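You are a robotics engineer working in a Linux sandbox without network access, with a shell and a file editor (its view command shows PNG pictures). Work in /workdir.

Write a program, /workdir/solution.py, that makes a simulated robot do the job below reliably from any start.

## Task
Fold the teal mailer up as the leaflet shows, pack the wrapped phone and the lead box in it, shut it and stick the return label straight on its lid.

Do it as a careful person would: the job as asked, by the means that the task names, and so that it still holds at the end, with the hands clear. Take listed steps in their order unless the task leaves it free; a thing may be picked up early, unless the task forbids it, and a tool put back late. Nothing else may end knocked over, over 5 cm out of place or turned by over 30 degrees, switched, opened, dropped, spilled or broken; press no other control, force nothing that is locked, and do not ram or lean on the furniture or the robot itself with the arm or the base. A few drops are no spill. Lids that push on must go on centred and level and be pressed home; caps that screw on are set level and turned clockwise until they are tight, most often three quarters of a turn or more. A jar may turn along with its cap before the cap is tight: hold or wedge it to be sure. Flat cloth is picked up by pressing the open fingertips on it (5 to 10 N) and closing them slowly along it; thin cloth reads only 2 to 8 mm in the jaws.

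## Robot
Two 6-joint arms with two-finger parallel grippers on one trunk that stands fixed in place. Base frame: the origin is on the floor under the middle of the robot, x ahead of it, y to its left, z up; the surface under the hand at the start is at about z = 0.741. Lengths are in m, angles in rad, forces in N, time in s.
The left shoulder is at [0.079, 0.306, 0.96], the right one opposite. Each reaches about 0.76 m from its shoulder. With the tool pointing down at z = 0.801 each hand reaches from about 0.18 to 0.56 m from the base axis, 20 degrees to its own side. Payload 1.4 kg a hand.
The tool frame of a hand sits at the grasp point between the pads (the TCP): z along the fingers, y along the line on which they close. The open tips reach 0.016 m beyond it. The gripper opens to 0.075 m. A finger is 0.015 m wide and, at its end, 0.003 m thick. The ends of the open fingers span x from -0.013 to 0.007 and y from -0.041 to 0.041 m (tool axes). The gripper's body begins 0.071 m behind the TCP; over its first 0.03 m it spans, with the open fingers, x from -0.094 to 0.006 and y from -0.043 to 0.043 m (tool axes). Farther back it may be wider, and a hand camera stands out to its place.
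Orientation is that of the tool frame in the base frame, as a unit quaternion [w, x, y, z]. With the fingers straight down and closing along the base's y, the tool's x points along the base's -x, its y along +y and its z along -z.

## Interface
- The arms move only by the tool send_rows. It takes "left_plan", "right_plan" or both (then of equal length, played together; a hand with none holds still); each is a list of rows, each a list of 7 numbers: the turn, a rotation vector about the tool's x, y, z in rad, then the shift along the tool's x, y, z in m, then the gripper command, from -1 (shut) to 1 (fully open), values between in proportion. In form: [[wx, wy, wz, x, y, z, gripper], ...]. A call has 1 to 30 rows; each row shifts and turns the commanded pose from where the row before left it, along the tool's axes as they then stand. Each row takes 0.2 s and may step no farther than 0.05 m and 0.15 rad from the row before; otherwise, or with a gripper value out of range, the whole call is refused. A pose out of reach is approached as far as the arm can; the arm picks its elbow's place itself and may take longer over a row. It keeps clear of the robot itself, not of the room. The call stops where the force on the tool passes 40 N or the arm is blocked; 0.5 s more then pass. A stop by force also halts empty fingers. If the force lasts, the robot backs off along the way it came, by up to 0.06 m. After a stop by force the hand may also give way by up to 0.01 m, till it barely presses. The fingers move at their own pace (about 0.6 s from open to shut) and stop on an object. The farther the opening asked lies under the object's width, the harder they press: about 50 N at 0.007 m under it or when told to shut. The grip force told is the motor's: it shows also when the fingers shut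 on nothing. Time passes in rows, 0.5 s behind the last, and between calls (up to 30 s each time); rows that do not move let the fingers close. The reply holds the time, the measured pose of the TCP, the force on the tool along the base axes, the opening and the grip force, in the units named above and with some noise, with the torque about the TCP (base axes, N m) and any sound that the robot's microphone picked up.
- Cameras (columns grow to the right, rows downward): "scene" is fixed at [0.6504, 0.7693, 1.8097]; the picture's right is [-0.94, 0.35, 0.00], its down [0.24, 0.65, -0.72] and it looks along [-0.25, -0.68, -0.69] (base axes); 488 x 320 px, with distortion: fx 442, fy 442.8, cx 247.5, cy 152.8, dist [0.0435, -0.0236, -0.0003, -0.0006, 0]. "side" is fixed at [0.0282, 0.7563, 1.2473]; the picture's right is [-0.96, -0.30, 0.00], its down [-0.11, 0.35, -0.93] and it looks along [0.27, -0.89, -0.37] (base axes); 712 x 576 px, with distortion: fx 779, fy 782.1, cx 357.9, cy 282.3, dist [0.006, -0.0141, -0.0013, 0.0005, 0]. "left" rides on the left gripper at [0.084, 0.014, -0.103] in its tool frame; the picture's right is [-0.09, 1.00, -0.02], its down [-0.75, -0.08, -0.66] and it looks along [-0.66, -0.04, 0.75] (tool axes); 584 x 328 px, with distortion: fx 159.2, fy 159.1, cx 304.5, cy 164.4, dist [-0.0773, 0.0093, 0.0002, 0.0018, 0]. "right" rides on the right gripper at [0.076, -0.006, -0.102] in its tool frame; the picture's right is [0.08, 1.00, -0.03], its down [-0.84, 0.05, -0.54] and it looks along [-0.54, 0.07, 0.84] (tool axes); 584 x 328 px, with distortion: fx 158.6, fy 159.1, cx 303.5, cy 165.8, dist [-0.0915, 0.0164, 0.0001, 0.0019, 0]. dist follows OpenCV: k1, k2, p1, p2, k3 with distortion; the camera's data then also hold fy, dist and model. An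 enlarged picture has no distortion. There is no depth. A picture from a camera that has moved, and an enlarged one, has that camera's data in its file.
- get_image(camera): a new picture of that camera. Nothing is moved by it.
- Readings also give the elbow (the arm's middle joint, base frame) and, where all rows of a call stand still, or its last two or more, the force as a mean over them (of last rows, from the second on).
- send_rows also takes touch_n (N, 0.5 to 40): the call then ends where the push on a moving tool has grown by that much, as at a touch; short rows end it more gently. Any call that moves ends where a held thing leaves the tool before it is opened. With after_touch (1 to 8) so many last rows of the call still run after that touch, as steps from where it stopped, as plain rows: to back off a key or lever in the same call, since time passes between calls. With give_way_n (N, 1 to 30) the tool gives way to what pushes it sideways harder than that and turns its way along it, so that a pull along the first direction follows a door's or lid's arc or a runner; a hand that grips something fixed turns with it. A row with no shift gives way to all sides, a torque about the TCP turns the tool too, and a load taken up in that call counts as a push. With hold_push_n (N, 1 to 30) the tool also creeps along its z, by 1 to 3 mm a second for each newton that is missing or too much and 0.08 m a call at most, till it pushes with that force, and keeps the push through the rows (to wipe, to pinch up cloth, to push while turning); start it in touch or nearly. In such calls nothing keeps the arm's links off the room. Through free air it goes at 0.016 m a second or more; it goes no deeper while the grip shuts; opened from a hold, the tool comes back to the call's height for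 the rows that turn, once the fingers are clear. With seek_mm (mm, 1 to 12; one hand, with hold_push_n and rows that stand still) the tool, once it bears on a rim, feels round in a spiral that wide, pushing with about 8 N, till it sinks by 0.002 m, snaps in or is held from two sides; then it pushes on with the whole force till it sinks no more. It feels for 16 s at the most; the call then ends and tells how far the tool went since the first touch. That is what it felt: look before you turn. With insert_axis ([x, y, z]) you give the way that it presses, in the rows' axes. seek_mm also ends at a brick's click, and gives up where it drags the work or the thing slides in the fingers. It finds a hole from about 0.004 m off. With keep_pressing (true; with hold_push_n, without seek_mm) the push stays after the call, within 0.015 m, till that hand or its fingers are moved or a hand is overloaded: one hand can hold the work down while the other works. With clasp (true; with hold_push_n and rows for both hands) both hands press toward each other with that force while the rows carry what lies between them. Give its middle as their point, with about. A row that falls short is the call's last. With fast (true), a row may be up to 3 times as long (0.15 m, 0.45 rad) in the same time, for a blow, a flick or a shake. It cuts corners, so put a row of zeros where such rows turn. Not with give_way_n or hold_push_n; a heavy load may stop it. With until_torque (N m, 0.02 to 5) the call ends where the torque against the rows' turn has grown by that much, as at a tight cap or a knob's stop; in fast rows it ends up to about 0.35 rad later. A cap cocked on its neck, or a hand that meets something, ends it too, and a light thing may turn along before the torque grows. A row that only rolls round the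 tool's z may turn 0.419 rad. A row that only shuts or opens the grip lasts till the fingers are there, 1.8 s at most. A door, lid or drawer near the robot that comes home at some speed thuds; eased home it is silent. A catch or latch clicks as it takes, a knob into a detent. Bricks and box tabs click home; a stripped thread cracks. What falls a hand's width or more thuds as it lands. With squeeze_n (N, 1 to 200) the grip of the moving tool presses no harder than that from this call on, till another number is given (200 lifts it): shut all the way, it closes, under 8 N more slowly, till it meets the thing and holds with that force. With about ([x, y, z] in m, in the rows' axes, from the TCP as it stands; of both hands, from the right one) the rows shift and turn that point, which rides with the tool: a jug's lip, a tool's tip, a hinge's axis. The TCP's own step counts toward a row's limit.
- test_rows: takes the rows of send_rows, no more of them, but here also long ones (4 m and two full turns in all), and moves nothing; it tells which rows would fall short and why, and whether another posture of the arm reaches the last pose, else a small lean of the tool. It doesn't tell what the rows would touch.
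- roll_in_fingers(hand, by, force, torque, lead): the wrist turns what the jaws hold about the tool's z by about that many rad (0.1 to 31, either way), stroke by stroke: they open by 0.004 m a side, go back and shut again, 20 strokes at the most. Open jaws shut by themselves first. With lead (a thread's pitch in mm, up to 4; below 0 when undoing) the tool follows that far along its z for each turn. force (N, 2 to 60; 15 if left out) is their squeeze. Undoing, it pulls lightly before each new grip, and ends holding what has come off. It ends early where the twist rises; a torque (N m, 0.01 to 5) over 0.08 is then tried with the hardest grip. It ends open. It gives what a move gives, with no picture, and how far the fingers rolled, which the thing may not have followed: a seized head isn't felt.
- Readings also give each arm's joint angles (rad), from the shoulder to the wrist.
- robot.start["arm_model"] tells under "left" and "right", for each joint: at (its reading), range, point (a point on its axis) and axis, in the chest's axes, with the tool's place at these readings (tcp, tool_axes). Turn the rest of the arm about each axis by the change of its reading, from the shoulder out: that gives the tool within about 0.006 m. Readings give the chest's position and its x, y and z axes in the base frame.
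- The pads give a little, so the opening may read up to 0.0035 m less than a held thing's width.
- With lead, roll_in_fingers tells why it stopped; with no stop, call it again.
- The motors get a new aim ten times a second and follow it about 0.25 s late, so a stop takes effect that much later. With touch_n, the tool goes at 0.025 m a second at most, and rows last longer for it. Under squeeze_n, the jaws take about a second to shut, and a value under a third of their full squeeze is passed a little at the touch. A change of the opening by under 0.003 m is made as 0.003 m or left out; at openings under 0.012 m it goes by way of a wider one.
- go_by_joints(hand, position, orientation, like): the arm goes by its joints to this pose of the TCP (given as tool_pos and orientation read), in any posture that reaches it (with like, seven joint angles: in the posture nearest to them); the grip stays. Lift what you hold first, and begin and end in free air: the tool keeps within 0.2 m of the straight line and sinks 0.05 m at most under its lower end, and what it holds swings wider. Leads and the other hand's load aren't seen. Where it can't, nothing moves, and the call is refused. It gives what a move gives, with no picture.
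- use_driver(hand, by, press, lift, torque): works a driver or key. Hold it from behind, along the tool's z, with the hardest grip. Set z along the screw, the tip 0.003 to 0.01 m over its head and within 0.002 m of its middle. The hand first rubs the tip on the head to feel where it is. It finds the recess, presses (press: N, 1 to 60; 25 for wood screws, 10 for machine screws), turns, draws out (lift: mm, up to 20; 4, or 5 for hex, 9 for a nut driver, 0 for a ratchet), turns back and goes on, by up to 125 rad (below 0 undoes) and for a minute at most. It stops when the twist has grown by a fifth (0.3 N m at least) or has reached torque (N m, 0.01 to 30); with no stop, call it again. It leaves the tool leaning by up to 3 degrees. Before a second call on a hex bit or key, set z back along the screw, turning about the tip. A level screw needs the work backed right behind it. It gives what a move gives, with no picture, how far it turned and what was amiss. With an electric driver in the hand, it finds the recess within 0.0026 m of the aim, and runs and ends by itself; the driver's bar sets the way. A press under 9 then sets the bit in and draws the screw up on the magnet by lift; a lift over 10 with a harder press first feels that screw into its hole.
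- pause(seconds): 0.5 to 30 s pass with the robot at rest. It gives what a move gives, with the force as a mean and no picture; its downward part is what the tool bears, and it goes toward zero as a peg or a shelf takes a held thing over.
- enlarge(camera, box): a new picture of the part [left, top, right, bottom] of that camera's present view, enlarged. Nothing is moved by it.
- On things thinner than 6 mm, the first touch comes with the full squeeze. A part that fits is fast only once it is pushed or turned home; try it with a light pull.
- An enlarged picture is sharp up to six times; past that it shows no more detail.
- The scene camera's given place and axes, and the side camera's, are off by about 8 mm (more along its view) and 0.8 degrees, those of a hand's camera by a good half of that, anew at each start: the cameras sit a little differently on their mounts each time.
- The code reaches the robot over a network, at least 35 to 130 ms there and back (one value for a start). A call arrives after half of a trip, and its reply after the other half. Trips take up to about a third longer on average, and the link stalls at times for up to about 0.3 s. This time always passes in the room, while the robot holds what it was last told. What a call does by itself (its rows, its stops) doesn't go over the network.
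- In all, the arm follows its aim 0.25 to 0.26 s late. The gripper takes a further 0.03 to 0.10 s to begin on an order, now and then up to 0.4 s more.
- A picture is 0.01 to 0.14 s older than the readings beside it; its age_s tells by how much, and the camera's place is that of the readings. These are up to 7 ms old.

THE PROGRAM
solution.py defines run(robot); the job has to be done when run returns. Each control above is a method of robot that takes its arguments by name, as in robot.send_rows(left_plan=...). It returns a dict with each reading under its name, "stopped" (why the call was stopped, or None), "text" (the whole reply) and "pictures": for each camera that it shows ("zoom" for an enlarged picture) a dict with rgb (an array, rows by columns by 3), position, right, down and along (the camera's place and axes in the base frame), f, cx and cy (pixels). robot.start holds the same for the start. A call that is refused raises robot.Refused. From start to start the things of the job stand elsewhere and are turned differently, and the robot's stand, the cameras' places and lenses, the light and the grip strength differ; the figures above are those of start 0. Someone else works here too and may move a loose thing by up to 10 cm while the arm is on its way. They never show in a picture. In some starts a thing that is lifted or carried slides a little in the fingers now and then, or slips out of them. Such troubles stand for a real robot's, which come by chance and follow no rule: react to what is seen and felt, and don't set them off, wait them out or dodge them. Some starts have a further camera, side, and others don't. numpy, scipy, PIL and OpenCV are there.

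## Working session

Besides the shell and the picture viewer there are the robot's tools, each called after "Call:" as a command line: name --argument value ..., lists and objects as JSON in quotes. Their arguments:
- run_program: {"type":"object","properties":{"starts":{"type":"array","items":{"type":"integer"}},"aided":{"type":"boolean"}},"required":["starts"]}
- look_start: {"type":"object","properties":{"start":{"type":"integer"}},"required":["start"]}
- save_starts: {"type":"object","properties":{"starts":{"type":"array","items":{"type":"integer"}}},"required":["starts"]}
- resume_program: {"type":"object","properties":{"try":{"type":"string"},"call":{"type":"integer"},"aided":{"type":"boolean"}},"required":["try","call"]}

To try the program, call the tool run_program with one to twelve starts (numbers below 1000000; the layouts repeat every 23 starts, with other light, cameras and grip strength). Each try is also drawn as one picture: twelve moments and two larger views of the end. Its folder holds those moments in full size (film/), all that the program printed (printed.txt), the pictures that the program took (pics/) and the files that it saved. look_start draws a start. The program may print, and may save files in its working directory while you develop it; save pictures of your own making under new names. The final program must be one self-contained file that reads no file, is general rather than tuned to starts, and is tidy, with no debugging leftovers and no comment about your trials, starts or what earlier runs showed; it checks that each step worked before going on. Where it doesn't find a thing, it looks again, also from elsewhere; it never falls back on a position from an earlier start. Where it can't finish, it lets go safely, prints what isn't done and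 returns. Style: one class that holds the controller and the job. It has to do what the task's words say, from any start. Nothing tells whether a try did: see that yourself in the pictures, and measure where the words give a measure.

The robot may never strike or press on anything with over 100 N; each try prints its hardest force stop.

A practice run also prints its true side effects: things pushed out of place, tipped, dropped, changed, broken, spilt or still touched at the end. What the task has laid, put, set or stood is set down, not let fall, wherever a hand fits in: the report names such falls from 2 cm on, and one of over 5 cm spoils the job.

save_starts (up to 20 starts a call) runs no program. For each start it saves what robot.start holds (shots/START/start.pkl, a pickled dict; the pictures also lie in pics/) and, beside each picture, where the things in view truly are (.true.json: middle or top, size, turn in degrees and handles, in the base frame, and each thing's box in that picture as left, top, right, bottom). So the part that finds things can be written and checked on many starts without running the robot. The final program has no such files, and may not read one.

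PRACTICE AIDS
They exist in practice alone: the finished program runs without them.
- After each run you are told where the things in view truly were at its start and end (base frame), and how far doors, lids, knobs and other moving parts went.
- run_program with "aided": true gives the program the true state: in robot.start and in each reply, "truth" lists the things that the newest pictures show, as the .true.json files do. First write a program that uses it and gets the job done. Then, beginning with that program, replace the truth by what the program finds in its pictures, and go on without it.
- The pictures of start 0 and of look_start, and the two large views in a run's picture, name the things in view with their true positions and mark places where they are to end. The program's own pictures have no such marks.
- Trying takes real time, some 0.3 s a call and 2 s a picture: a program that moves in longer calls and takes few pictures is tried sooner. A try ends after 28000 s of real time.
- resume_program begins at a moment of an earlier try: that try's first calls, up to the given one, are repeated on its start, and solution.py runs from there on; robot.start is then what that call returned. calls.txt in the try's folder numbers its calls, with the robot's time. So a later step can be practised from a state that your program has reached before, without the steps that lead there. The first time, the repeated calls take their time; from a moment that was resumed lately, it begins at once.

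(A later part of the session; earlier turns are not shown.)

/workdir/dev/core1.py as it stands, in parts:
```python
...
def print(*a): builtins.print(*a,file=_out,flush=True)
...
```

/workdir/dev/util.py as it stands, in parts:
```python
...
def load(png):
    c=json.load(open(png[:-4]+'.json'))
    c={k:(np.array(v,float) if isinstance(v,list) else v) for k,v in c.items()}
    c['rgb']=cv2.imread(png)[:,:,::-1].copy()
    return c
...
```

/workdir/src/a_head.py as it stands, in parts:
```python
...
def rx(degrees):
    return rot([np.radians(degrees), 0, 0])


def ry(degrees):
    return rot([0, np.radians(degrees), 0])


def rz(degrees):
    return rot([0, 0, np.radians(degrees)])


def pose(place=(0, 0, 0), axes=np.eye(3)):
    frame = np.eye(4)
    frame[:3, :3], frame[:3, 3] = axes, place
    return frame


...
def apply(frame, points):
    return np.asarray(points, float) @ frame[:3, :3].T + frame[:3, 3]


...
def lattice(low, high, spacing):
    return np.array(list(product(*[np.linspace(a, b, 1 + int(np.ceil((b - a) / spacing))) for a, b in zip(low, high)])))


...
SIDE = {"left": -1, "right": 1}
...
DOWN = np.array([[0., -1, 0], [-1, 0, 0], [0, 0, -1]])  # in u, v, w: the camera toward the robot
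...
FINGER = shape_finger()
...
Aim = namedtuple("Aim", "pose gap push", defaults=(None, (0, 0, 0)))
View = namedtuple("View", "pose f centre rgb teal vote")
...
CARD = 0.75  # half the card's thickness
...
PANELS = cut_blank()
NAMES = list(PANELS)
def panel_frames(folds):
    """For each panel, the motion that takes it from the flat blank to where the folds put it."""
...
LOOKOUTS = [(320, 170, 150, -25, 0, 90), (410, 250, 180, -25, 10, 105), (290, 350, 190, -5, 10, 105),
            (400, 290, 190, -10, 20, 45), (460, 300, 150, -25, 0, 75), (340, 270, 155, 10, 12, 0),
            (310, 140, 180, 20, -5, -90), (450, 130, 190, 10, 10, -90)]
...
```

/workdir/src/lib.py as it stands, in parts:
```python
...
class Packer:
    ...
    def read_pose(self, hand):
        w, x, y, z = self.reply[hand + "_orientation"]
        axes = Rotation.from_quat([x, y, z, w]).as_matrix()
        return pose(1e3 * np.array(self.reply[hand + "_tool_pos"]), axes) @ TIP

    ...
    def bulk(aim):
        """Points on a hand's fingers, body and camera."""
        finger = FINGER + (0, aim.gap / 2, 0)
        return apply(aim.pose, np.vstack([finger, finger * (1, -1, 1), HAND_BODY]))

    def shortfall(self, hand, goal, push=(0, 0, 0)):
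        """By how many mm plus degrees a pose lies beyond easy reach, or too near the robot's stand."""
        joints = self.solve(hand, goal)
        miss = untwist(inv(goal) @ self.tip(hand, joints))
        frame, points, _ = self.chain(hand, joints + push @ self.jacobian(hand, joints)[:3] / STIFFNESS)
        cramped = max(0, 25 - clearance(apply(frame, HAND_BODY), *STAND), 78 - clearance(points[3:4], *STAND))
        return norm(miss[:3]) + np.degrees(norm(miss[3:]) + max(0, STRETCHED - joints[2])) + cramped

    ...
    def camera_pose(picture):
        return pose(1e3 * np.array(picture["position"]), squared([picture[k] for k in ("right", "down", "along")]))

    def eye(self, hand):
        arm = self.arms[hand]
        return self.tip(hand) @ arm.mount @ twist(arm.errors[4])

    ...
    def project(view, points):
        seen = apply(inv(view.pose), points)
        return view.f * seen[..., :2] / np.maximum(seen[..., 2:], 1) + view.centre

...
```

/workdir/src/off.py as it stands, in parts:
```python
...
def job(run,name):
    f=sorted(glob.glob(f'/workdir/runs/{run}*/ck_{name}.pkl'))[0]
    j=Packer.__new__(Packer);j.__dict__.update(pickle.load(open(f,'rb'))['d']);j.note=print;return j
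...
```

View /workdir/view/a.png

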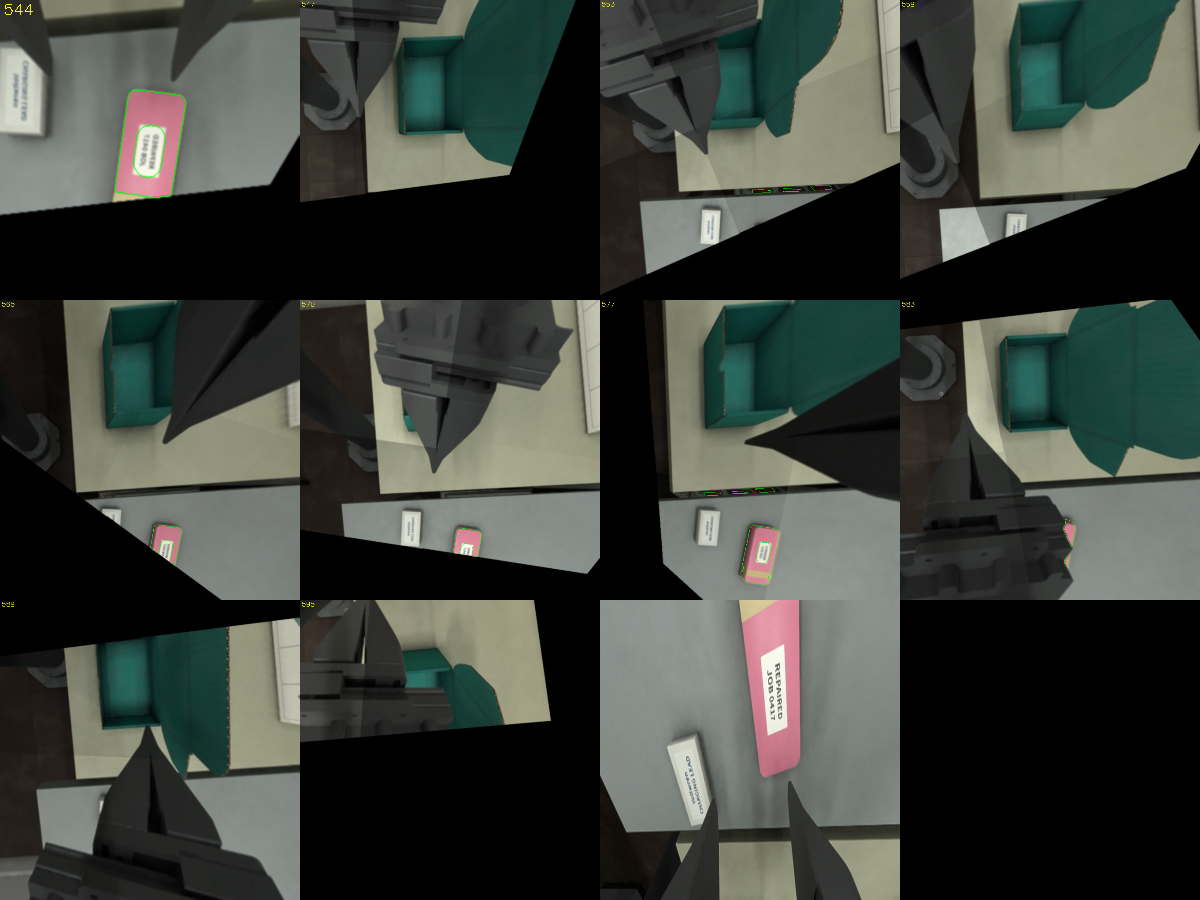

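```bash
cd /workdir; cat src/c_see.py
```

```text
    # ------------------------------------------------------------ sight

    @staticmethod
    def camera_pose(picture):
        return pose(1e3 * np.array(picture["position"]), squared([picture[k] for k in ("right", "down", "along")]))

    def eye(self, hand):
        arm = self.arms[hand]
        return self.tip(hand) @ arm.mount @ twist(arm.errors[4])

    def view(self, hand, points=None, corner=None):
        """An undistorted picture from a hand's camera, enlarged to hold the given points or one corner."""
        f, centre, size = self.arms[hand].lens
        middle, half = size / 2, size / 2
        if corner is not None:
            middle, half = size * (0.5 + 0.24 * np.array(corner)), 0.26 * size
        if points is not None:
            seen = apply(inv(self.eye(hand)), points)
            pixels = np.clip(f * seen[:, :2] / np.maximum(seen[:, 2:], 10) + centre, 0, size)
            half = size * np.clip(((np.ptp(pixels, axis=0) / 2 + 12) / size).max(), 0.1, 0.5)
            middle = np.clip((pixels.min(0) + pixels.max(0)) / 2, half, size - half)
        box = np.round(np.r_[middle - half, middle + half]).astype(int).tolist()
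        picture = self.robot.enlarge(camera=hand, box=box)["pictures"]["zoom"]
        rgb = cv2.GaussianBlur(picture["rgb"].astype(np.float32), (0, 0), 0.7)
        return View(self.eye(hand), picture["f"], np.array([picture["cx"], picture["cy"]]), rgb, *self.find_teal(rgb))

    @staticmethod
    def find_teal(rgb):
        """How teal each pixel is, and its vote for being card: 1, -1, or 0 where it is too dark to tell."""
        hue = np.log((rgb[..., 1:].mean(2) + 8) / (rgb[..., 0] + 8))
        card = hue > 0.55 * np.median(np.r_[0.5, hue[hue > 0.25]])
        dark = rgb[..., 1] < 0.8 * np.median(np.r_[80, rgb[card, 1]])
        return rgb @ np.float32([-1.25, 0.5, 0.5]), np.float32(np.where(card, 1, dark - 1.0))

    @staticmethod
    def project(view, points):
        seen = apply(inv(view.pose), points)
        return view.f * seen[..., :2] / np.maximum(seen[..., 2:], 1) + view.centre

    @staticmethod
    def sample(image, pixels, outside=np.nan):
        """An image's values at an array of pixels."""
        grid = np.float32(pixels).reshape(-1, pixels.shape[-2], 2)
        values = cv2.remap(image, grid, None, cv2.INTER_LINEAR, borderValue=(outside,) * 3)
        return values.reshape(pixels.shape[:-1] + image.shape[2:])

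    def outline(self, names=NAMES, box=None, folds=None):
        """Points along the edges of some of the mailer's panels."""
        chosen = np.isin(EDGES.panel, [NAMES.index(name) for name in names])
        frames = ((self.box if box is None else box) @ panel_frames(self.folds if folds is None else folds))
        frames = frames[EDGES.panel[chosen]]
        return np.einsum("nij,nj->ni", frames[:, :3, :3], EDGES.place[chosen]) + frames[:, :3, 3]

    def visible_edges(self, view, box, folds):
        """The edge points that a view should show: places, pixels, outward normals there, panels."""
        frames = box @ panel_frames(folds)
        back = inv(frames)
        eyes = (back @ view.pose[:, 3])[:, :3]
        face = np.sign(eyes[EDGES.panel, 2])
        bent = np.array([folds[name] for name in NAMES])[EDGES.hinge] > 35
        broad = abs(eyes[EDGES.panel, 2]) > 0.15 * norm(eyes[EDGES.panel] - EDGES.place, axis=1)
        keep = broad & ((EDGES.hinge == 0) | bent & (face < 0))
        panel = EDGES.panel[keep]
        axes = frames[panel, :3, :3]
        place, tangent, outward = (np.einsum("nij,nj->ni", axes, vectors[keep])
                                   for vectors in (EDGES.place, EDGES.tangent, EDGES.outward))
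        place += frames[panel, :3, 3] + CARD * face[keep, None] * axes[:, :, 2]
        local = place @ back[:, :3, :3].transpose(0, 2, 1) + back[:, None, :3, 3]
        share = eyes[:, None, 2] / (eyes[:, None, 2] - local[..., 2] + 1e-9)
        pierced = panel_at(eyes[:, None] + share[..., None] * (local - eyes[:, None]))
        hidden = ((share > 0) & (share < 0.997) & (pierced == np.arange(len(NAMES))[:, None])).any(0)
        pixel = self.project(view, place)
        normal = (self.project(view, place + tangent) - pixel)[:, ::-1] * (1, -1)
        normal *= np.sign(((self.project(view, place + outward) - pixel) * normal).sum(1))[:, None]
        normal /= norm(normal, axis=1)[:, None] + 1e-9
        keep = ~hidden & (pixel > 3).all(1) & (pixel < np.array(view.teal.shape[::-1]) - 4).all(1)
        return place[keep], pixel[keep], normal[keep], panel[keep]

    def edge_strength(self, view, pixel, normal, reach):
        """How much the picture looks like a teal panel's edge at offsets along the normals."""
        offsets = np.arange(-reach - 2, reach + 2.01, 0.5)
        line = pixel[:, None] + offsets[:, None] * normal[:, None]
        aside = normal[:, None, ::-1] * (1.5, -1.5)
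        teal = sum(self.sample(view.teal, line + k * aside) for k in (-1, 0, 1)) / 3
        inside = teal[:, :-8]
        drop = (teal[:, 2:-6] + teal[:, 3:-5] - teal[:, 5:-3] - teal[:, 6:-2]) / 2
        strength = np.nan_to_num(np.maximum(drop, -0.5 * drop))
        return offsets[4:-4], strength, np.nan_to_num(inside)

    def fit(self, views, box, folds, hinges=(), slack=(15, 15, 1, 0.002, 0.002, 0.1), reaches=(16, 10, 6, 4, 3)):
        """Pull the mailer's pose and some of its folds onto the edges in the views."""
        spread = np.r_[slack, [10] * len(hinges)]
        total, folds = np.zeros(len(spread)), dict(folds)
        result = SimpleNamespace(box=box, folds=folds, count=0, share=0, information=None)
        for reach in reaches:
            matches = [self.match_edges(view, box, folds, hinges, reach) for view in views]
            slope, miss, found = (np.concatenate(part) for part in zip(*matches))
            if found.sum() < 15:
                return result
            step = np.zeros(len(spread))
            for width in (1, 0.5, 0.25, 0.2):
                weight = found / (1 + ((miss - slope @ step) / (width * reach)) ** 2) ** 2
                information = slope.T @ (slope * weight[:, None])
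                step = np.linalg.solve(information + np.diag(spread ** -2.0),
                                       slope.T @ (weight * miss) - total / spread ** 2)
            total += step
            box = box @ twist(step)
            for name, change in zip(hinges, step[6:]):
                folds[name] += change
        close = found & (abs(miss - slope @ step) < 1.5)
        return SimpleNamespace(box=box, folds=folds, count=close.sum(), share=close.mean(), information=information)

    def match_edges(self, view, box, folds, hinges, reach):
        """For each visible edge point: its pixel's rates of change, the offset of its edge, whether one was found."""
        place, pixel, normal, panel = self.visible_edges(view, box, folds)
        if not len(place):
            return np.zeros((0, 6 + len(hinges))), np.zeros(0), np.zeros(0, bool)
        offsets, strength, inside = self.edge_strength(view, pixel, normal, reach)
        peak = (strength[:, 1:-1] >= strength[:, :-2]) & (strength[:, 1:-1] > strength[:, 2:])
        contrast = (strength / (abs(inside) + 15) * (inside > 6))[:, 1:-1] * peak
        best = (np.minimum(contrast, 0.3) * (1 - 0.5 * abs(offsets[1:-1]) / reach)).argmax(1)
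        rows = np.arange(len(best))
        before, top, after = (strength[rows, best + k] for k in range(3))
        miss = offsets[best + 1] + np.clip(0.25 * (before - after) / np.minimum(before - 2 * top + after, -1e-6), -1, 1)
        motions = [np.broadcast_to(axis, place.shape) for axis in box[:3, :3].T]
        motions += [np.cross(axis, place - box[:3, 3]) for axis in box[:3, :3].T]
        frames = box @ panel_frames(folds)
        for name in hinges:
            index, (_, hinge, outward, _) = NAMES.index(name), PANELS[name]
            axis = np.radians(frames[index, :3, :3] @ (outward[1], -outward[0], 0))
            motions.append(np.cross(axis, place - apply(frames[index], (*hinge, 0))) * CARRIES[index, panel, None])
        moved = self.project(view, place + 1e-4 * np.array(motions))
        return 1e4 * ((moved - pixel) * normal).sum(2).T, miss, contrast[rows, best] > 0.07

    def search(self, views, box, reach, turn):
        """The place near a pose where the mailer, folded as it is, best covers the teal in the views."""
        grid = np.array(list(product(np.arange(-205, 210, 15), np.arange(-110, 280, 15), [0])), float)
        grid = grid[panel_at(grid) < 255]
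        frames = panel_frames(self.folds)[panel_at(grid)]
        skin = np.einsum("nij,nj->ni", frames[:, :3, :3], grid) + frames[:, :3, 3]
        for _ in range(3):
            shifts = np.array(list(product(*[np.linspace(-reach, reach, 13)] * 2, [0])))
            options = []
            for angle in np.linspace(-turn, turn, 11):
                turned = box @ pose(axes=rz(angle))
                points = apply(turned, skin) + shifts[:, None]
                cover = sum(self.sample(view.vote, self.project(view, points), 0).mean(1) for view in views)
                options.append((cover.max(), pose(shifts[cover.argmax()]) @ turned))
            box = max(options, key=lambda option: option[0])[1]
            reach, turn = reach / 4, turn / 3.5
        return box

    def cover(self, views, box, folds):
        """The teal area within the mailer's outline in the views, less the area that is not teal."""
        frames, area = box @ panel_frames(folds), 0
        corners = [apply(frame, np.c_[panel.outline, np.zeros(len(panel.outline))])
                   for frame, panel in zip(frames, PANELS.values())]
        for view in views:
            shape = np.zeros(view.vote[::2, ::2].shape, np.float32)
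            for points in corners:
                cv2.fillPoly(shape, [np.int32(4 * self.project(view, points).clip(-3e3, 3e3))], 1, shift=3)
            area += (shape * view.vote[::2, ::2]).sum() * (2 * norm((view.pose - box)[:3, 3]) / view.f) ** 2
        return area

    def support(self, views, box, folds):
        """How well the views agree with a state of the mailer, by its outline and its edges."""
        score = self.cover(views, box, folds) / 1000
        for view in views:
            _, pixel, normal, _ = self.visible_edges(view, box, folds)
            if len(pixel):
                _, strength, inside = self.edge_strength(view, pixel, normal, 3)
                contrast = (strength / (abs(inside) + 15) * (inside > 6)).max(1)
                score += (np.minimum(contrast, 0.2) - 0.07 * abs(self.sample(view.vote, pixel, 0))).sum()
        return score

    def scan(self, views, state, name):
        """The fold of one hinge that the views support best."""
        angles = np.arange(-48, 140, 3.0)
        scores = [self.support(views, state.box, {**state.folds, name: angle}) for angle in angles]
        scores = np.convolve(scores, [0.25, 0.5, 0.25], "valid") - abs(angles[1:-1] - self.folds[name]) / 25
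        return angles[1 + scores.argmax()]

    def look(self, *names, hands=HANDS, or_else=()):
        """Find the mailer anew; the named hinges are searched over their range, and other folds are tried too."""
        points = np.vstack([self.outline(folds={**self.folds, **other})
                            for other in (dict.fromkeys(names, 0), dict.fromkeys(names, 90), *or_else)])
        return self.interpret([self.view(hand, points) for hand in hands], names, or_else)

    def has_moved(self, hand):
        """Whether a hand that overlooks the mailer sees it elsewhere than it was."""
        box, folds = self.box, self.folds
        seen = self.look(hands=[hand]).box
        self.box, self.folds = box, folds
        self.note('watch %.0f' % distance(box, seen))
        return distance(box, seen) > 13

    def watch(self, hand):
        if self.has_moved(hand):
            raise Disturbed("the mailer was moved")

    def interpret(self, views, names, or_else=()):
        def improve(best, boxes, folds, reaches=(16, 10, 6, 4, 3)):
            for box in boxes:
                state = self.fit(views, box, folds, free, reaches=reaches)
                state.merit = self.support(views, state.box, state.folds) + 150 * state.share
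                best = state if best is None or state.merit > best.merit else best
            return best

        def around(box):
            return [box @ pose((u, v, 0)) for u, v in product((0, -11, 11), repeat=2)]

        loose = ("front wall", "back wall") if self.folds["right outer wall"] < 85 else ()
        free = [name for name in NAMES if name in names or name in loose and self.folds[name]]
        found = improve(None, around(self.box), self.folds)
        if found.share < 0.55:
            found = improve(found, around(self.search(views, self.box, 110, 30)), self.folds)
        for other in or_else:
            found = improve(found, around(self.box), {**self.folds, **other})
        for name in names:
            found = improve(found, [found.box], {**found.folds, name: self.scan(views, found, name)}, (8, 5, 3))
        self.box, self.folds = self.level(found.box), found.folds
        return found

    def level(self, box):
        return pose((*box[:2, 3], self.box[2, 3]), rz(heading(box)))

    # ------------------------------------------------------------ calibration

    def sight_blank(self, hand, guess):
        """The flat blank's pose as one hand's camera sees it, with what is needed to calibrate by it."""
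        view = self.view(hand, apply(guess, 1.25 * EDGES.place))
        slack = (50, 50, 50, 0.1, 0.1, 0.2)
        found = self.fit([view], guess, self.folds, slack=slack, reaches=(30, 20, 12, 8, 5, 3, 3))
        if found.share < 0.6:
            again = self.fit([view], self.search([view], guess, 130, 40), self.folds, slack=slack,
                             reaches=(30, 20, 12, 8, 5, 3, 3))
            found = max(found, again, key=lambda result: result.count)
        if found.count < 100 or found.share < 0.45:
            return None
        joints = self.read_joints(hand)
        noise = 0.3 * inv(found.information) + np.diag([0.3] * 3 + [0.001] * 3) ** 2
        return SimpleNamespace(box=found.box, seen=inv(view.pose) @ found.box, joints=joints,
                               terms=self.error_terms(hand, joints, self.arms[hand].sense),
                               weight=np.linalg.cholesky(inv(noise)).T)

    def fit_errors(self, hand, sights):
        """The arm's errors and the blank's pose that explain the sights best, and each sight's misfit."""
        arm = self.arms[hand]

        def unpack(x):
            return x[:30].reshape(5, 6) * ERROR_SIZE, self.box @ twist(x[30:] * (50, 50, 50, 0.003, 0.003, 0.2))

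        def misfits(x):
            errors, box = unpack(x)
            mount = arm.mount @ twist(errors[4])
            eyes = [self.chain(hand, s.joints + (errors[:4] * s.terms).sum(0))[0] @ mount for s in sights]
            return np.array([s.weight @ untwist(inv(eye @ s.seen) @ box) for eye, s in zip(eyes, sights)])

        x = np.zeros(36)
        for loss in ("linear", "soft_l1"):
            x = least_squares(lambda x: np.r_[misfits(x).ravel(), x], x, loss=loss, f_scale=3, max_nfev=6).x
        return (*unpack(x), np.sqrt((misfits(x) ** 2).mean(1)))

    def tour(self, hand):
        """Sights of the blank from many postures of one arm."""
        sign, sights = SIDE[hand], []
        anchor = np.array([np.clip(self.box[0, 3], 320, 420), np.clip(self.box[1, 3], -80, 30), self.box[2, 3]])
        for u, v, w, out, back, roll in POSTURES:
            goal = pose(anchor + (v, -sign * u, w), rz(-90) @ ry(sign * out) @ rx(back) @ rz(sign * roll) @ DOWN)
            goal = min((pose((-nearer, 0, 0)) @ goal for nearer in range(0, 121, 20)),
                       key=lambda frame: max(1, self.shortfall(hand, frame)))
            try:
                self.move(hand, Aim(goal, 0), goal, speed=200)
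            except OutOfReach:
                continue
            sight = self.sight_blank(hand, sights[-1].box if sights else self.box)
            sights += [sight] if sight else []
        self.park(hand)
        return sights

    def calibrate_arm(self, hand):
        """Learn an arm's errors; the blank's pose as this arm sees it, or None if the sights disagree."""
        sights = self.tour(hand)
        while len(sights) >= 9:
            errors, blank, misfit = self.fit_errors(hand, sights)
            self.note("cal", hand, len(sights), misfit.round(1), blank[:3, 3], '%.1f' % heading(blank))
            if misfit.max() < 6:
                self.arms[hand].errors = errors
                self.arms[hand].goal = self.tip(hand, self.arms[hand].joints)
                return blank
            del sights[misfit.argmax()]
        return None

    def calibrate(self):
        """Find the blank, and make both arms agree on its place."""
        self.move_both({hand: [self.rest_pose(hand)] for hand in HANDS}, 200)
        for _ in range(3):
            self.box = self.search([self.view(hand) for hand in HANDS], self.box, 240, 70)
            left, right = blanks = [self.calibrate_arm(hand) for hand in HANDS]
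            if left is not None and right is not None and norm((left - right)[:3, 3]) < 35:
                break
        else:
            raise Unfinished("the flat mailer could not be made out")
        middle = blend(left, right, 0.5)
        self.box = pose(middle[:3, 3], rz(heading(middle)))
        for (hand, arm), blank in zip(self.arms.items(), blanks):
            arm.base = self.box @ inv(blank)
            arm.goal = self.tip(hand, arm.joints)
```

```bash
cd /workdir; cat src/b_ctl.py
```

```text
    # ------------------------------------------------------------ kinematics

    def set_up_arm(self, hand):
        model = self.reply["arm_model"][hand]
        chest = np.array(self.reply["chest position"])
        axes = np.array(model["axis"])[JOINTS]
        camera = self.robot.get_image(camera=hand)["pictures"][hand]
        self.arms[hand] = SimpleNamespace(
            zero=np.array(model["at"])[JOINTS], limits=np.array(model["range"])[JOINTS].T,
            points=1e3 * (np.array(model["point"])[JOINTS] + chest), axes=axes / norm(axes, axis=1)[:, None],
            tool=pose(1e3 * (model["tcp"] + chest), squared(model["tool_axes"])) @ TIP,
            mount=inv(self.read_pose(hand)) @ self.camera_pose(camera),
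            lens=(camera["f"], np.array([camera["cx"], camera["cy"]]), np.array(camera["rgb"].shape[1::-1])),
            errors=np.zeros((5, 6)), base=np.eye(4), gap=OPEN, source=None)
        self.resync(hand)

    def read_pose(self, hand):
        w, x, y, z = self.reply[hand + "_orientation"]
        axes = Rotation.from_quat([x, y, z, w]).as_matrix()
        return pose(1e3 * np.array(self.reply[hand + "_tool_pos"]), axes) @ TIP

    def read_joints(self, hand):
        return np.array(self.reply[hand + "_joint angles"])[JOINTS]

    def resync(self, hand):
        """Take the arm's measured state as the commanded one, as the robot does after a stop."""
        arm = self.arms[hand]
        arm.command, arm.joints, arm.sent = self.read_pose(hand), self.read_joints(hand), self.read_joints(hand)
        arm.sense, arm.push, arm.astray = np.zeros(6), np.zeros(3), False
        arm.goal = self.tip(hand)

    def chain(self, hand, joints):
        """The pose of an ideal arm's hand, and a point and the direction of each joint's axis."""
        arm = self.arms[hand]
        turn, shift, points, axes = np.eye(3), np.zeros(3), np.zeros((6, 3)), np.zeros((6, 3))
        for i in range(6):
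            points[i], axes[i] = turn @ arm.points[i] + shift, turn @ arm.axes[i]
            turn = turn @ rot(arm.axes[i] * (joints[i] - arm.zero[i]))
            shift = points[i] - turn @ arm.points[i]
        return pose(shift, turn) @ arm.tool, points, axes

    def jacobian(self, hand, joints):
        frame, points, axes = self.chain(hand, joints)
        return np.vstack([np.cross(axes, frame[:3, 3] - points).T, axes.T])

    def error_terms(self, hand, joints, sense):
        """What the joints' errors are proportional to: one, load, travel, way of the last move."""
        frame, points, axes = self.chain(hand, joints)
        centres = np.vstack([(points[1:-1] + points[2:]) / 2, apply(frame, (-40, 0, -106))])
        load = np.zeros(6)
        for i in range(1, 6):
            moment = LINK_MASS[i - 1:] @ (centres[i - 1:] - points[i])
            load[i] = 9.81e-3 * (axes[i, 1] * moment[0] - axes[i, 0] * moment[1])
        return np.array([np.ones(6), load, joints - self.arms[hand].zero, sense])

    def tip(self, hand, joints=None):
        """Where the hand truly is at these joint readings (the present ones if left out)."""
        arm = self.arms[hand]
        joints = self.read_joints(hand) if joints is None else joints
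        offsets = (arm.errors[:4] * self.error_terms(hand, joints, arm.sense)).sum(0)
        return arm.base @ self.chain(hand, joints + offsets)[0]

    def rough_joints(self, hand, goal):
        mirror = np.array([1, SIDE[hand], 1])
        wrist = mirror * (apply(goal, WRIST) - self.arms[hand].points[0])
        swing = np.arctan2(wrist[1], wrist[0])
        x, _, z = (mirror * goal[:3, :3].T) @ rot([0, 0, swing])
        pitch = np.arctan2(z[0], -z[2])
        level = -np.array([np.cos(pitch), 0, np.sin(pitch)])
        return [swing, 0.4, 2, np.pi - 2.4 - pitch, np.arccos(z[1]), np.arctan2(x @ np.cross(z, level), x @ level)]

    def solve(self, hand, goal, joints=None):
        """Joint readings that put the hand at a pose; at a joint's limit the orientation gives way."""
        arm = self.arms[hand]
        low, high = arm.limits[0] + 0.05, arm.limits[1] - 0.05
        low[2] = 0.7 * STRETCHED
        joints = np.clip(self.rough_joints(hand, goal) if joints is None else joints, low, high)
        weight = np.array([1, 1, 1, 30, 30, 30])
        for _ in range(30):
            now = self.tip(hand, joints)
            miss = weight * np.r_[(goal - now)[:3, 3], log(goal[:3, :3] @ now[:3, :3].T)]
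            slope = weight[:, None] * self.jacobian(hand, joints)
            for _ in range(2):
                step = np.linalg.solve(slope.T @ slope + np.eye(6), slope.T @ miss)
                slope = slope * ~((joints <= low) & (step < 0) | (joints >= high) & (step > 0))
            joints = np.clip(joints + step / max(1, abs(step).max() / 0.4), low, high)
            if abs(step).max() < 1e-3:
                break
        return joints

    @staticmethod
    def bulk(aim):
        """Points on a hand's fingers, body and camera."""
        finger = FINGER + (0, aim.gap / 2, 0)
        return apply(aim.pose, np.vstack([finger, finger * (1, -1, 1), HAND_BODY]))

    def shortfall(self, hand, goal, push=(0, 0, 0)):
        """By how many mm plus degrees a pose lies beyond easy reach, or too near the robot's stand."""
        joints = self.solve(hand, goal)
        miss = untwist(inv(goal) @ self.tip(hand, joints))
        frame, points, _ = self.chain(hand, joints + push @ self.jacobian(hand, joints)[:3] / STIFFNESS)
        cramped = max(0, 25 - clearance(apply(frame, HAND_BODY), *STAND), 78 - clearance(points[3:4], *STAND))
        return norm(miss[:3]) + np.degrees(norm(miss[3:]) + max(0, STRETCHED - joints[2])) + cramped

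    # ------------------------------------------------------------ motion

    def call(self, control, **arguments):
        self.reply = getattr(self.robot, control)(**arguments)
        self.clicks += self.reply["text"].count("click")
        if control == "send_rows" and self.reply["stopped"] and "left the tool" not in self.reply["text"]:
            for hand in HANDS:
                self.resync(hand)
            raise Disturbed("a hand met something")

    def move(self, hand, *aims, speed=100):
        self.move_both({hand: aims}, speed)

    def move_both(self, paths, speed=100):
        """Take hands through aims on straight lines, in step; nothing moves if one of them is out of reach."""
        states = {hand: dict(vars(self.arms[hand])) for hand in paths}
        tracks = {hand: [] for hand in paths}
        try:
            for aims in zip(*paths.values()):
                legs = {hand: aim if isinstance(aim, Aim) else Aim(aim) for hand, aim in zip(paths, aims)}
                count = max(self.row_count(hand, aim, speed) for hand, aim in legs.items())
                for hand, aim in legs.items():
                    tracks[hand] += self.track(hand, aim, count)
        except OutOfReach:
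            for hand, state in states.items():
                vars(self.arms[hand]).update(state)
            raise
        self.send({hand: self.commands(track) for hand, track in tracks.items()})

    def row_count(self, hand, aim, speed):
        arm = self.arms[hand]
        change = untwist(inv(arm.goal) @ aim.pose)
        stroke = 0 if aim.gap is None else abs(aim.gap - arm.gap)
        return int(np.ceil(max(0.5, norm(change[:3]) / (0.2 * speed), stroke / min(20, 0.4 * speed),
                               norm(change[3:]) / min(0.13, 0.05 + speed / 2500), norm(aim.push - arm.push) / 4)))

    def track(self, hand, aim, count):
        """Joints, their step, the extra command against friction and load, and the gap, row by row."""
        arm = self.arms[hand]
        start, first = arm.goal, arm.joints
        gap = arm.gap if aim.gap is None else aim.gap
        wide = norm(log(start[:3, :3].T @ aim.pose[:3, :3])) > 1.2
        last = self.solve(hand, aim.pose) if wide else None
        rows = []
        for share in np.arange(1, count + 1) / count:
            goal = blend(start, aim.pose, share)
            if wide and share < 1:
                goal[:3, :3] = self.tip(hand, first + share * (last - first))[:3, :3]
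            step = self.solve(hand, goal, arm.joints) - arm.joints if not np.allclose(start, aim.pose) else np.zeros(6)
            arm.joints = arm.joints + step
            if norm((self.tip(hand, arm.joints) - goal)[:3, 3]) > 25:
                raise OutOfReach(f"a place is out of the {hand} arm's reach")
            arm.sense = np.clip(arm.sense + np.clip(step / 0.0015, -1.2, 1.2), -1, 1)
            push = arm.push + share * (aim.push - arm.push)
            extra = arm.sense * DEAD_BAND + push @ self.jacobian(hand, arm.joints)[:3] / STIFFNESS
            rows.append((arm.joints, step, extra, arm.gap + share * (gap - arm.gap)))
        arm.goal, arm.gap, arm.push = aim.pose, gap, np.array(aim.push, float)
        return rows

    @staticmethod
    def commands(track):
        """Commanded joints and gaps; the wrist is led by its lag, and each call is eased out."""
        rows = []
        for k, (joints, step, extra, gap) in enumerate(track):
            if k == len(track) - 1 or len(rows) % 30 == 28:
                rows += [(joints + extra - (0.3 - LAG * 2 / 3) * step, gap), (joints + extra, gap)]
            else:
                rows.append((joints + extra + LAG * (step + track[k + 1][1]) / 2, gap))
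        return rows

    def send(self, plans):
        """Play commanded joints and gaps as rows; go on where a row falls short or a grip is lost."""
        rows, marks = {hand: [] for hand in plans}, []
        for index, steps in enumerate(zip(*plans.values())):
            starts, ends = {hand: self.arms[hand].command @ inv(TIP) for hand in plans}, {}
            for hand, (joints, _) in zip(plans, steps):
                low, high = self.arms[hand].limits
                self.arms[hand].sent = np.clip(joints, low + 0.015, high - 0.015)
                self.arms[hand].command = self.chain(hand, self.arms[hand].sent)[0]
                ends[hand] = self.arms[hand].command @ inv(TIP)
            changes = [untwist(inv(starts[hand]) @ ends[hand]) for hand in plans]
            parts = 1 + int(max(max(norm(c[:3]) / 49, norm(c[3:]) / 0.149) for c in changes))
            stops = [{hand: blend(starts[hand], ends[hand], k / parts) for hand in plans} for k in range(parts + 1)]
            for before, after in zip(stops, stops[1:]):
                marks.append((index, after))
                for hand, (_, gap) in zip(plans, steps):
                    change = untwist(inv(before[hand]) @ after[hand])
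                    rows[hand].append(np.r_[change[3:], change[:3] / 1e3, 2 * gap / OPEN - 1].clip(-1, 1).tolist())
        for k in range(0, len(marks), 30):
            self.call("send_rows", **{hand + "_plan": rows[hand][k:k + 30] for hand in plans})
            slip = re.search(r"row (\d+).*left the tool", self.reply["text"])
            short = re.search(r"(left|right) hand out of reach.*?row (\d+)", self.reply["text"])
            if slip:
                index, rest = marks[k + int(slip[1]) - 1][0], {}
                for hand, arm in self.arms.items():
                    arm.command = self.read_pose(hand)
                    rest[hand] = plans.get(hand, [(arm.sent, arm.gap)] * (marks[-1][0] + 1))[index:]
                return self.send(rest)
            if short:
                index, reached = marks[k + int(short[2]) - 1]
                for hand in plans:
                    self.arms[hand].command, self.arms[hand].astray = reached[hand] @ TIP, True
                return self.send({hand: plan[index + 1:] for hand, plan in plans.items()})

    def settle(self, hand, tolerance=1.2):
        """Work off what friction has left between a free hand and its goal."""
        arm = self.arms[hand]
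        trim = np.zeros(6)
        for _ in range(7):
            miss = arm.joints - self.read_joints(hand)
            if norm(self.jacobian(hand, arm.joints)[:3] @ miss) < tolerance:
                break
            sense = np.where(abs(miss) > 0.002, np.sign(miss), arm.sense)
            trim = np.where(sense == arm.sense, trim + 0.8 * miss * (abs(miss) > 0.002), 0).clip(-0.03, 0.03)
            arm.sense = sense
            self.send({hand: [(arm.joints + sense * DEAD_BAND + trim, arm.gap)] * 2})

    def grip(self, hand, gap):
        arm = self.arms[hand]
        self.move(hand, Aim(arm.goal, gap, arm.push))

    def squeeze(self, hand, force, gap=0):
        """Close the fingers with a limited force."""
        self.arms[hand].gap = gap
        self.call("send_rows", **{hand + "_plan": [[0] * 6 + [2 * gap / OPEN - 1]] * 2}, squeeze_n=force)

    def release(self, hand, gap):
        self.squeeze(hand, 200, gap)
        self.arms[hand].source = None

    def opening(self, hand):
        return 1e3 * self.reply[hand + "_finger_gap"]

    def wait(self, seconds):
        self.call("pause", seconds=seconds)

    def at(self, hand, u, v, w, out=0, back=0, roll=0, gap=0, finger=0, push=(0, 0, 0)):
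        """An aim in the mailer's frame, mirrored for the left hand, so that u runs to the hand's own side.

        The wrist leans by `out` to that side and by `back` toward the front; `roll` turns the camera
        to that side. The place is that of the outer (finger 1) or inner (-1) pad's end, or of their middle.
        """
        sign = SIDE[hand]
        frame = self.box @ pose((sign * u, v, w), ry(sign * out) @ rx(back) @ rz(sign * roll) @ DOWN)
        return Aim(frame @ pose((0, sign * finger * gap / 2, 0)), gap,
                   self.box[:3, :3] @ np.multiply(push, (sign, 1, 1)))

    def recommand(self, hand):
        """Make the robot's commanded pose for a free hand the one reckoned here, if the two have parted."""
        arm = self.arms[hand]
        if not arm.astray and norm((self.tip(hand) - arm.goal)[:3, 3]) < 12:
            return
        self.note('astray', hand, arm.astray, (self.tip(hand) - arm.goal)[:3, 3])
        tool = arm.command @ inv(TIP)
        try:
            self.call("go_by_joints", hand=hand, like=np.insert(arm.sent, 2, 0).tolist(),
                      position=(tool[:3, 3] / 1e3).tolist(),
                      orientation=np.roll(Rotation.from_matrix(tool[:3, :3]).as_quat(), 1).tolist())
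        except self.robot.Refused as why:
            self.note('refused', why)
            arm.command = self.chain(hand, self.read_joints(hand) + arm.sense * DEAD_BAND)[0]
        arm.astray = False

    def flight(self, start, aim, height):
        """The aims that lead up to a height over the table, across, and down to an aim."""
        over = [raised(frame, max(0, self.box[2, 3] + height - frame[2, 3])) for frame in (start, aim.pose)]
        return [Aim(over[0]), Aim(over[1], aim.gap), aim]

    def fly(self, hand, aim, height):
        arm = self.arms[hand]
        aims = self.flight(arm.goal, aim, height)
        if not np.allclose(aims[0].pose, arm.goal) or arm.push.any():
            self.move(hand, aims[0], speed=200)
        self.recommand(hand)
        self.move(hand, *aims, speed=200)
        if arm.astray:
            self.recommand(hand)

    def passable(self, hand, aims):
        """Whether the robot finds that a hand would get through some aims; nothing moves."""
        arm = self.arms[hand]
        state = dict(vars(arm))
        try:
            track = [row for aim in aims for row in self.track(hand, aim, self.row_count(hand, aim, 200))]
        except OutOfReach:
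            return False
        finally:
            vars(arm).update(state)
        stops = [arm.command] + [self.chain(hand, track[round(k)][0])[0] for k in np.linspace(0, len(track) - 1, 30)]
        changes = [untwist(TIP @ inv(before) @ after @ inv(TIP)) for before, after in zip(stops, stops[1:])]
        try:
            answer = self.robot.test_rows(**{hand + "_plan": [[*c[3:], *c[:3] / 1e3, 0] for c in changes]})["text"]
        except self.robot.Refused as why:
            self.note('refused', why)
            return False
        self.note(answer[:150])
        return "every row is in reach" in answer

    def rest_pose(self, hand):
        sign = SIDE[hand]
        return pose((330, -30 - 290 * sign, self.box[2, 3] + 210), rz(-90) @ ry(20 * sign) @ rx(10) @ DOWN)

    def park(self, hand):
        self.fly(hand, Aim(self.rest_pose(hand)), 180)
```

```bash
cd /workdir; ls runs/13[0-3]*/ck_* | head -20; cat src/f_label.py | sed -n 1,80p
```

```text
runs/132_start40/ck_probe.pkl
runs/133_start236/ck_probe.pkl

    # ------------------------------------------------------------ the label

    def fit_label(self, views, top, reach=12):
        """The pose near a guess at which the label's outline is palest inside, and the share of it that is."""
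        rim = lattice((-30, -45, 0), (30, 45, 0), 3)
        outward = np.trunc(rim / (30, 45, 1))
        rim, outward = (part[abs(outward).sum(1) == 1] for part in (rim, outward))
        for reach in (reach, reach / 4, reach / 16):
            steps = np.linspace(-reach, reach, 11)
            tops = np.array([top @ pose((u, v, 0), rz(turn)) for u, v, turn in product(steps, repeat=3)])
            lines = np.array([rim + side * max(0.8, reach / 5) * outward for side in (-1, 1)])
            points = np.einsum("tij,snj->stni", tops[:, :3, :3], lines) + tops[:, None, :3, 3]
            shades = [self.sample(view.rgb[..., 0], self.project(view, points)) for view in views]
            contrast = np.nan_to_num([(inside - outside) / (inside + 10) for inside, outside in shades])
            best = contrast.clip(-0.1, 0.5).mean((0, 2)).argmax()
            top = tops[best]
        return top, (contrast[:, best].max(0) > 0.15).mean()

    def find_label(self):
        """The label's pose on its feeder, with v running from the free end into the feeder."""
        doubted = []
        for _ in range(4):
            self.survey("right", [LABEL], doubted[1:])
            top = pose(self.places[LABEL][:3, 3], rz(wrap(heading(self.places[LABEL]), 180) - 90))
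            above = [pose(top[:3, 3] + (-40, 0, 90), rz(-90) @ rx(back) @ DOWN) for back in (10, 0, 20, 30)]
            self.fly("right", Aim(min(above, key=lambda spot: round(self.shortfall("right", spot))), OPEN), 160)
            top, share = self.fit_label([self.view("right", footprint(top, (100, 130, 0)))], top)
            self.lerr(top, 'found %.2f' % share)
            if share > 0.6:
                return top
            doubted.append(self.places[LABEL])
        raise Unfinished("the return label's outline could not be made out")

    @staticmethod
    def on_label(top, grip, pitch, v=-33, w=0, gap=0):
        """An aim with the fingers above and below a label's near end; the grip is the hand's swing and roll."""
        return Aim(top @ pose((0, v, w), rx(90 - pitch) @ ry(grip[0]) @ rz(grip[1]) @ DOWN), gap)

    def pitches(self, top, grip, least):
        """The pitches, from the least up, at which the right hand reaches a label's near end."""
        return (pitch for pitch in range(least, 50, 5) if all(
            self.shortfall("right", self.on_label(top, grip, pitch, v, w).pose) < 1 for v, w in ((-58, 0), (-33, 50))))

    def laying(self, top, grip, pitch, slope, lift=0):
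        """An aim at which the pinched label slopes down to where its far end is to lie, or to a lift over that."""
        return self.on_label(top, grip, pitch, 45 - 78 * cos(slope), 78 * sin(slope) + lift)

    def plan_pinch(self, top):
        """The flattest grip and pitch with which the right hand gets to the label, and on to the lid.

        A hand that swings far to the left is in the left arm's way, so that is the last choice.
        """
        goal, options = self.box @ LABEL_SEAT, []
        for grip in product((0, -15, 15, -30, 30, 45), (90, -90)):
            (swing, roll), last = grip, next(self.pitches(goal, grip, 20), None)
            awkward = abs(swing) / 8 - roll / 30 + 40 * (swing < -15)
            options += [(max(15, first) + last / 2 + awkward, grip, first, last)
                        for first in self.pitches(top, grip, 10) if last]
        for _, grip, first, last in sorted(options):
            way = self.flight(self.arms["right"].goal, self.on_label(top, grip, first, -60), 150)
            way += self.flight(self.on_label(top, grip, first).pose, self.on_label(goal, grip, last, -60), 155)
            if self.passable("right", way):
                return grip, first
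        raise Unfinished("the return label is out of reach")

    def take_label(self):
        """Pinch the label's free end and lift it off its feeder; the grip that holds it."""
        hand, top = "right", self.find_label()
        grip, pitch = self.plan_pinch(top)
        self.note('grip', grip, pitch)
        self.fly(hand, self.on_label(top, grip, pitch, -60, 0, 26), 150)
        self.settle(hand)
        self.move(hand, self.on_label(top, grip, pitch, gap=26), speed=30)
        self.settle(hand)
        self.grip(hand, 13)
        self.squeeze(hand, LABEL.squeeze)
        self.arms[hand].source = self.arms[hand].goal
        self.move(hand, self.on_label(top, grip, pitch, w=10), self.on_label(top, grip, pitch, -35, 60), speed=25)
        return grip
```

```bash
cd /workdir; ls runs/12[6-9]*/ck_* | head -8; cat > src/cov.py <<'E'
from off import *
j=job('132_start40','probe')
j.box=pose((428,90,j.box[2,3]),rz(-90))
for n in NAMES: j.folds[n]=0
for n in NAMES:
    if 'lid' not in n and 'tuck' not in n: j.folds[n]=90
j.folds['lid']=-10
table=j.box[2,3]-CARD
X,Y=np.meshgrid(np.arange(220,701,30.),np.arange(-60,661,30.),indexing='ij')
def frame(hand,L,h0=17):
    x,y,height,out,back,roll=L;sign=SIDE[hand]
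    return pose((x,-sign*y,table+height+h0),rz(-90)@ry(sign*out)@rx(back)@rz(sign*roll)@DOWN)
def cover(L,hand='left',size=(75,150),boxup=True,lim=62):
    T=frame(hand,L);arm=j.arms[hand];eye=T@arm.mount;f,c,sz=arm.lens
    v=View(eye,f,c,None,None,None)
    M=np.ones((sz[1],sz[0]),np.uint8)
    B=j.bulk(Aim(T,0));n=2*len(FINGER)
    for part in (B[:n],apply(T,lattice((-98,-50,-108),(6,50,-70),10))):
        s=apply(inv(eye),part);part=part[s[:,2]>5]
        cv2.fillConvexPoly(M,cv2.convexHull(np.int32(j.project(v,part).clip(-5e3,5e3))),0)
    if boxup:
        for fr,p in zip(j.box@panel_frames(j.folds),PANELS.values()):
            pts=apply(fr,np.c_[p.outline,np.zeros(len(p.outline))])
            if (apply(inv(eye),pts)[:,2]>5).all(): cv2.fillPoly(M,[np.int32(j.project(v,pts).clip(-5e3,5e3))],0)
    R=np.zeros(X.shape)
    rim=lattice((-size[0]/2,-size[1]/2,0),(size[0]/2,size[1]/2,0),20)
    for i in np.ndindex(X.shape):
        p=np.array([X[i],Y[i],table+17]);px=j.project(v,rim+p)
        ok=(px>2).all() and (px<sz-3).all() and M[np.int32(px[:,1]),np.int32(px[:,0])].all()
        d=p-eye[:3,3];ang=np.degrees(np.arctan2(norm(d[:2]),-d[2]))
        R[i]=ok and ang<lim
    return R
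def show(C):
    print('   y',' '.join('%3d'%y for y in Y[0][::-1]))
    for i in range(len(X))[::-1]: print('%4d'%X[i,0],' '.join('%3s'%(int(c) or '.') for c in C[i][::-1]))
E
dev/T <<'E'
from cov import *
show(sum(cover(L) for L in LOOKOUTS))
E
```

```text
runs/126_start115/ck_calibrate.pkl
runs/126_start115/ck_fold_all_ears.pkl
runs/126_start115/ck_fold_back_wall.pkl
runs/126_start115/ck_fold_flaps.pkl
runs/126_start115/ck_fold_front_wall.pkl
runs/126_start115/ck_fold_sides.pkl
runs/126_start115/ck_inspect.pkl
runs/126_start115/ck_make_room.pkl
   y 660 630 600 570 540 510 480 450 420 390 360 330 300 270 240 210 180 150 120  90  60  30   0 -30 -60
 700   1   1   1   2   2   2   2   2   2   4   6   6   5   5   4   2   2   2   2   2   2   1   1   1   1
 670   1   1   1   1   2   2   2   3   3   4   6   5   5   4   3   2   2   2   1   1   .   .   .   .   .
 640   .   1   1   1   2   3   3   3   4   5   6   5   4   4   2   2   1   1   .   .   .   .   .   .   .
 610   .   .   1   2   3   3   3   3   4   5   6   5   4   3   2   1   1   .   .   .   .   .   .   .   .
 580   .   .   1   2   2   3   3   3   4   5   6   5   4   3   1   .   .   .   .   .   .   .   .   .   .
 550   .   1   1   1   2   3   3   3   4   5   6   6   4   1   1   .   .   .   .   .   .   .   .   .   .
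 520   1   1   1   1   1   2   3   4   4   5   6   5   3   1   .   .   .   .   .   .   .   .   .   .   .
 490   1   1   1   1   1   1   2   4   5   5   6   5   4   2   .   .   .   .   .   .   .   .   .   .   .
 460   1   1   1   1   1   1   2   3   5   5   6   5   5   5   .   .   .   .   .   .   .   .   .   .   .
 430   .   1   1   1   1   1   2   3   4   5   6   5   4   4   .   .   .   .   .   .   .   .   .   .   .
 400   .   .   1   1   1   1   2   3   4   4   6   6   5   4   .   .   .   .   .   .   .   .   .   .   .
 370   .   .   .   1   1   1   2   4   4   4   5   6   6   5   .   .   .   .   .   .   .   .   .   .   .
 340   .   .   .   .   1   1   2   3   4   4   5   5   6   5   .   .   .   .   .   .   .   .   .   .   .
 310   .   .   .   .   .   2   2   3   4   4   5   4   5   5   5   4   3   3   3   4   4   4   3   3   2
 280   .   .   .   .   .   1   1   3   4   4   5   4   5   5   5   4   3   3   3   4   4   4   3   3   2
 250   .   .   .   .   .   1   1   2   2   3   4   4   4   4   3   4   3   4   3   3   3   3   2   2   1
 220   .   .   .   .   .   1   2   2   2   4   5   4   4   4   5   4   5   4   4   4   4   3   2   1   .
```

```bash
cd /workdir; dev/T <<'E'
from cov import *
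import cov
mounts=[]
for f in sorted(glob.glob('/workdir/shots/*/start.pkl')):
    s=pickle.load(open(f,'rb'));j.reply=s
    m=inv(j.read_pose('left'))@j.camera_pose(s['pictures']['left']);mounts.append((np.degrees(np.arctan2(-m[0,2],m[2,2])),s['pictures']['left']['f'],m))
mounts.sort(key=lambda m:m[0]);print([(round(a),round(f)) for a,f,_ in mounts])
FAR=[(370, 440, 180, 0, 15, 0),(440, 450, 170, -20, 10, 60),(400, 500, 180, -10, 25, 10)]
for L in FAR: print(L,j.shortfall('left',frame('left',L)),j.shortfall('left',frame('left',L,75)))
for a,f,m in (mounts[0],mounts[-1]):
    j.arms['left'].mount=m
    print(a);show(sum(cover(L) for L in FAR)*10+sum(cover(L) for L in LOOKOUTS))
E
```

```text
[(33, 190), (33, 177), (33, 183), (34, 180), (34, 179), (34, 181), (35, 173), (36, 172), (37, 195), (37, 186), (38, 253), (38, 163), (38, 175), (38, 196), (39, 171), (39, 172), (39, 188), (40, 187), (40, 226), (40, 182), (40, 164), (41, 178), (41, 159), (41, 164), (42, 192), (42, 189), (42, 193)]
(370, 440, 180, 0, 15, 0) 0.0005399779913700287 0.0027325578528594454
(440, 450, 170, -20, 10, 60) 0.00025223793239066147 0.0009446053002927031
(400, 500, 180, -10, 25, 10) 0.0003914718333029229 0.0012072038472164454
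32.95007469567604
   y 660 630 600 570 540 510 480 450 420 390 360 330 300 270 240 210 180 150 120  90  60  30   0 -30 -60
 700  30  30  31  31  11  12  12  12  13  14   3  14  14   5  13  12   2   2   2   2   1   1   1   .   .
 670  30  30  30  31  11  12  12  13  13  13   4  13  14  14  22  12  12   1   1   .   .   .   .   .   .
 640  30  30  30  31  21  13  13  13  13   3  13  14  14  24  22  22   1   1   .   .   .   .   .   .   .
 610  30  30  30  31  32  23  23  23  13  14  13  14  14  23  23  21  11   .   .   .   .   .   .   .   .
 580  30  30  31  31  31  22  23  13  13  14  15  14  24  21  21  20   .   .   .   .   .   .   .   .   .
 550  30  31  31  31  31  21  13  13  14  14  15  14  23  21  21   .   .   .   .   .   .   .   .   .   .
 520  21  31  31  31  31  31  22  23  24  24  25  24  23  21   .   .   .   .   .   .   .   .   .   .   .
 490  20  31  31  31  31  31  22  24  24  25  25  24  24   1   .   .   .   .   .   .   .   .   .   .   .
 460  20  20  31  31  31  31  23  23  24  25  25  25  24   3   .   .   .   .   .   .   .   .   .   .   .
 430  20  20  30  31  31  31  33  33  34  35  35  35  24   3   .   .   .   .   .   .   .   .   .   .   .
 400  10  10  20  31  31  32  33  33  34  34  35  36  35   4   .   .   .   .   .   .   .   .   .   .   .
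 370  10  10  10  20  21  32  33  33  34  34  34  36  36   5   .   .   .   .   .   .   .   .   .   .   .
 340  10  10  10  10  21  22  22  24  34  34  34  36  37   5   .   .   .   .   .   .   .   .   .   .   .
 310   .   .   .   .  11  11  12  24  24  24  25  24  26  25  25  24  23  23   3   4   4   3   3   3   2
 280   .   .   .   1   1  11  12  13  13  13  14  13  15  26  25  24  23  13  13   4   4   3   3   3   2
 250   .   .   .   1   1  11  12  13  13  13  14  13  14  14  15  14  13  13  15   4   4   3   3   3   2
 220   .   .   1   1   1   2  12  13  13  13  14  15  14  14  14  15  15  14  14   4   4   3   2   2   2
42.28013974380806
   y 660 630 600 570 540 510 480 450 420 390 360 330 300 270 240 210 180 150 120  90  60  30   0 -30 -60
 700  20  30  30  30  10  10  11  11  12  13   3  13  12   2  11  12   2   2   2   2   1   .   .   .   .
 670  20  20  30  30  10  10  11  12  13   3   2  12  12  12  21  12  12   1   1   .   .   .   .   .   .
 640  20  20  30  30  20  11  11  12  13   3  12  12  12  22  22  22   1   1   .   .   .   .   .   .   .
 610  20  20  30  31  31  21  21  21  13  13  12  12  12  22  22  21  11   .   .   .   .   .   .   .   .
 580  20  20  21  31  31  21  21  11  13  13  13  12  23  21  21  20   .   .   .   .   .   .   .   .   .
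 550  20  21  21  31  31  21  11  11  12  13  13  12  22  21  21   .   .   .   .   .   .   .   .   .   .
 520  20  21  21  21  31  31  21  21  22  23  23  22  23  21   .   .   .   .   .   .   .   .   .   .   .
 490  10  20  21  21  31  31  21  21  22  22  23  23  23   2   .   .   .   .   .   .   .   .   .   .   .
 460  10  10  10  21  31  31  21  21  21  22  23  24  23   3   .   .   .   .   .   .   .   .   .   .   .
 430  10  10  10  10  11  31  31  31  31  33  33  24  23   3   .   .   .   .   .   .   .   .   .   .   .
 400   .  10  10  10  10  21  21  31  31  33  34  34  34   3   .   .   .   .   .   .   .   .   .   .   .
 370   .   .   .   .   .  10  21  21  22  33  34  34  33   5   .   .   .   .   .   .   .   .   .   .   .
 340   .   .   .   .   .   .  10  10  11  14  14  34  34   5   .   .   .   .   .   .   .   .   .   .   .
 310   .   .   .   .   .   .  10  11  11  13  13  12  13  13  14  24  23  13   3   3   3   3   2   2   2
 280   .   .   .   .   .   .   1  11  12  13  13  12  13  14  13  13  12  12  12  12  12  12   2  12   2
 250   .   .   .   .   .   .   1  11  12  13  13  12  14  14  14  14  13  13  14  12  12  11  11  11  11
 220   .   .   .   .   .   1   1  12  12  13  13  14  14  14  14  13  15  14  13  13  13  11  11  11   1
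```

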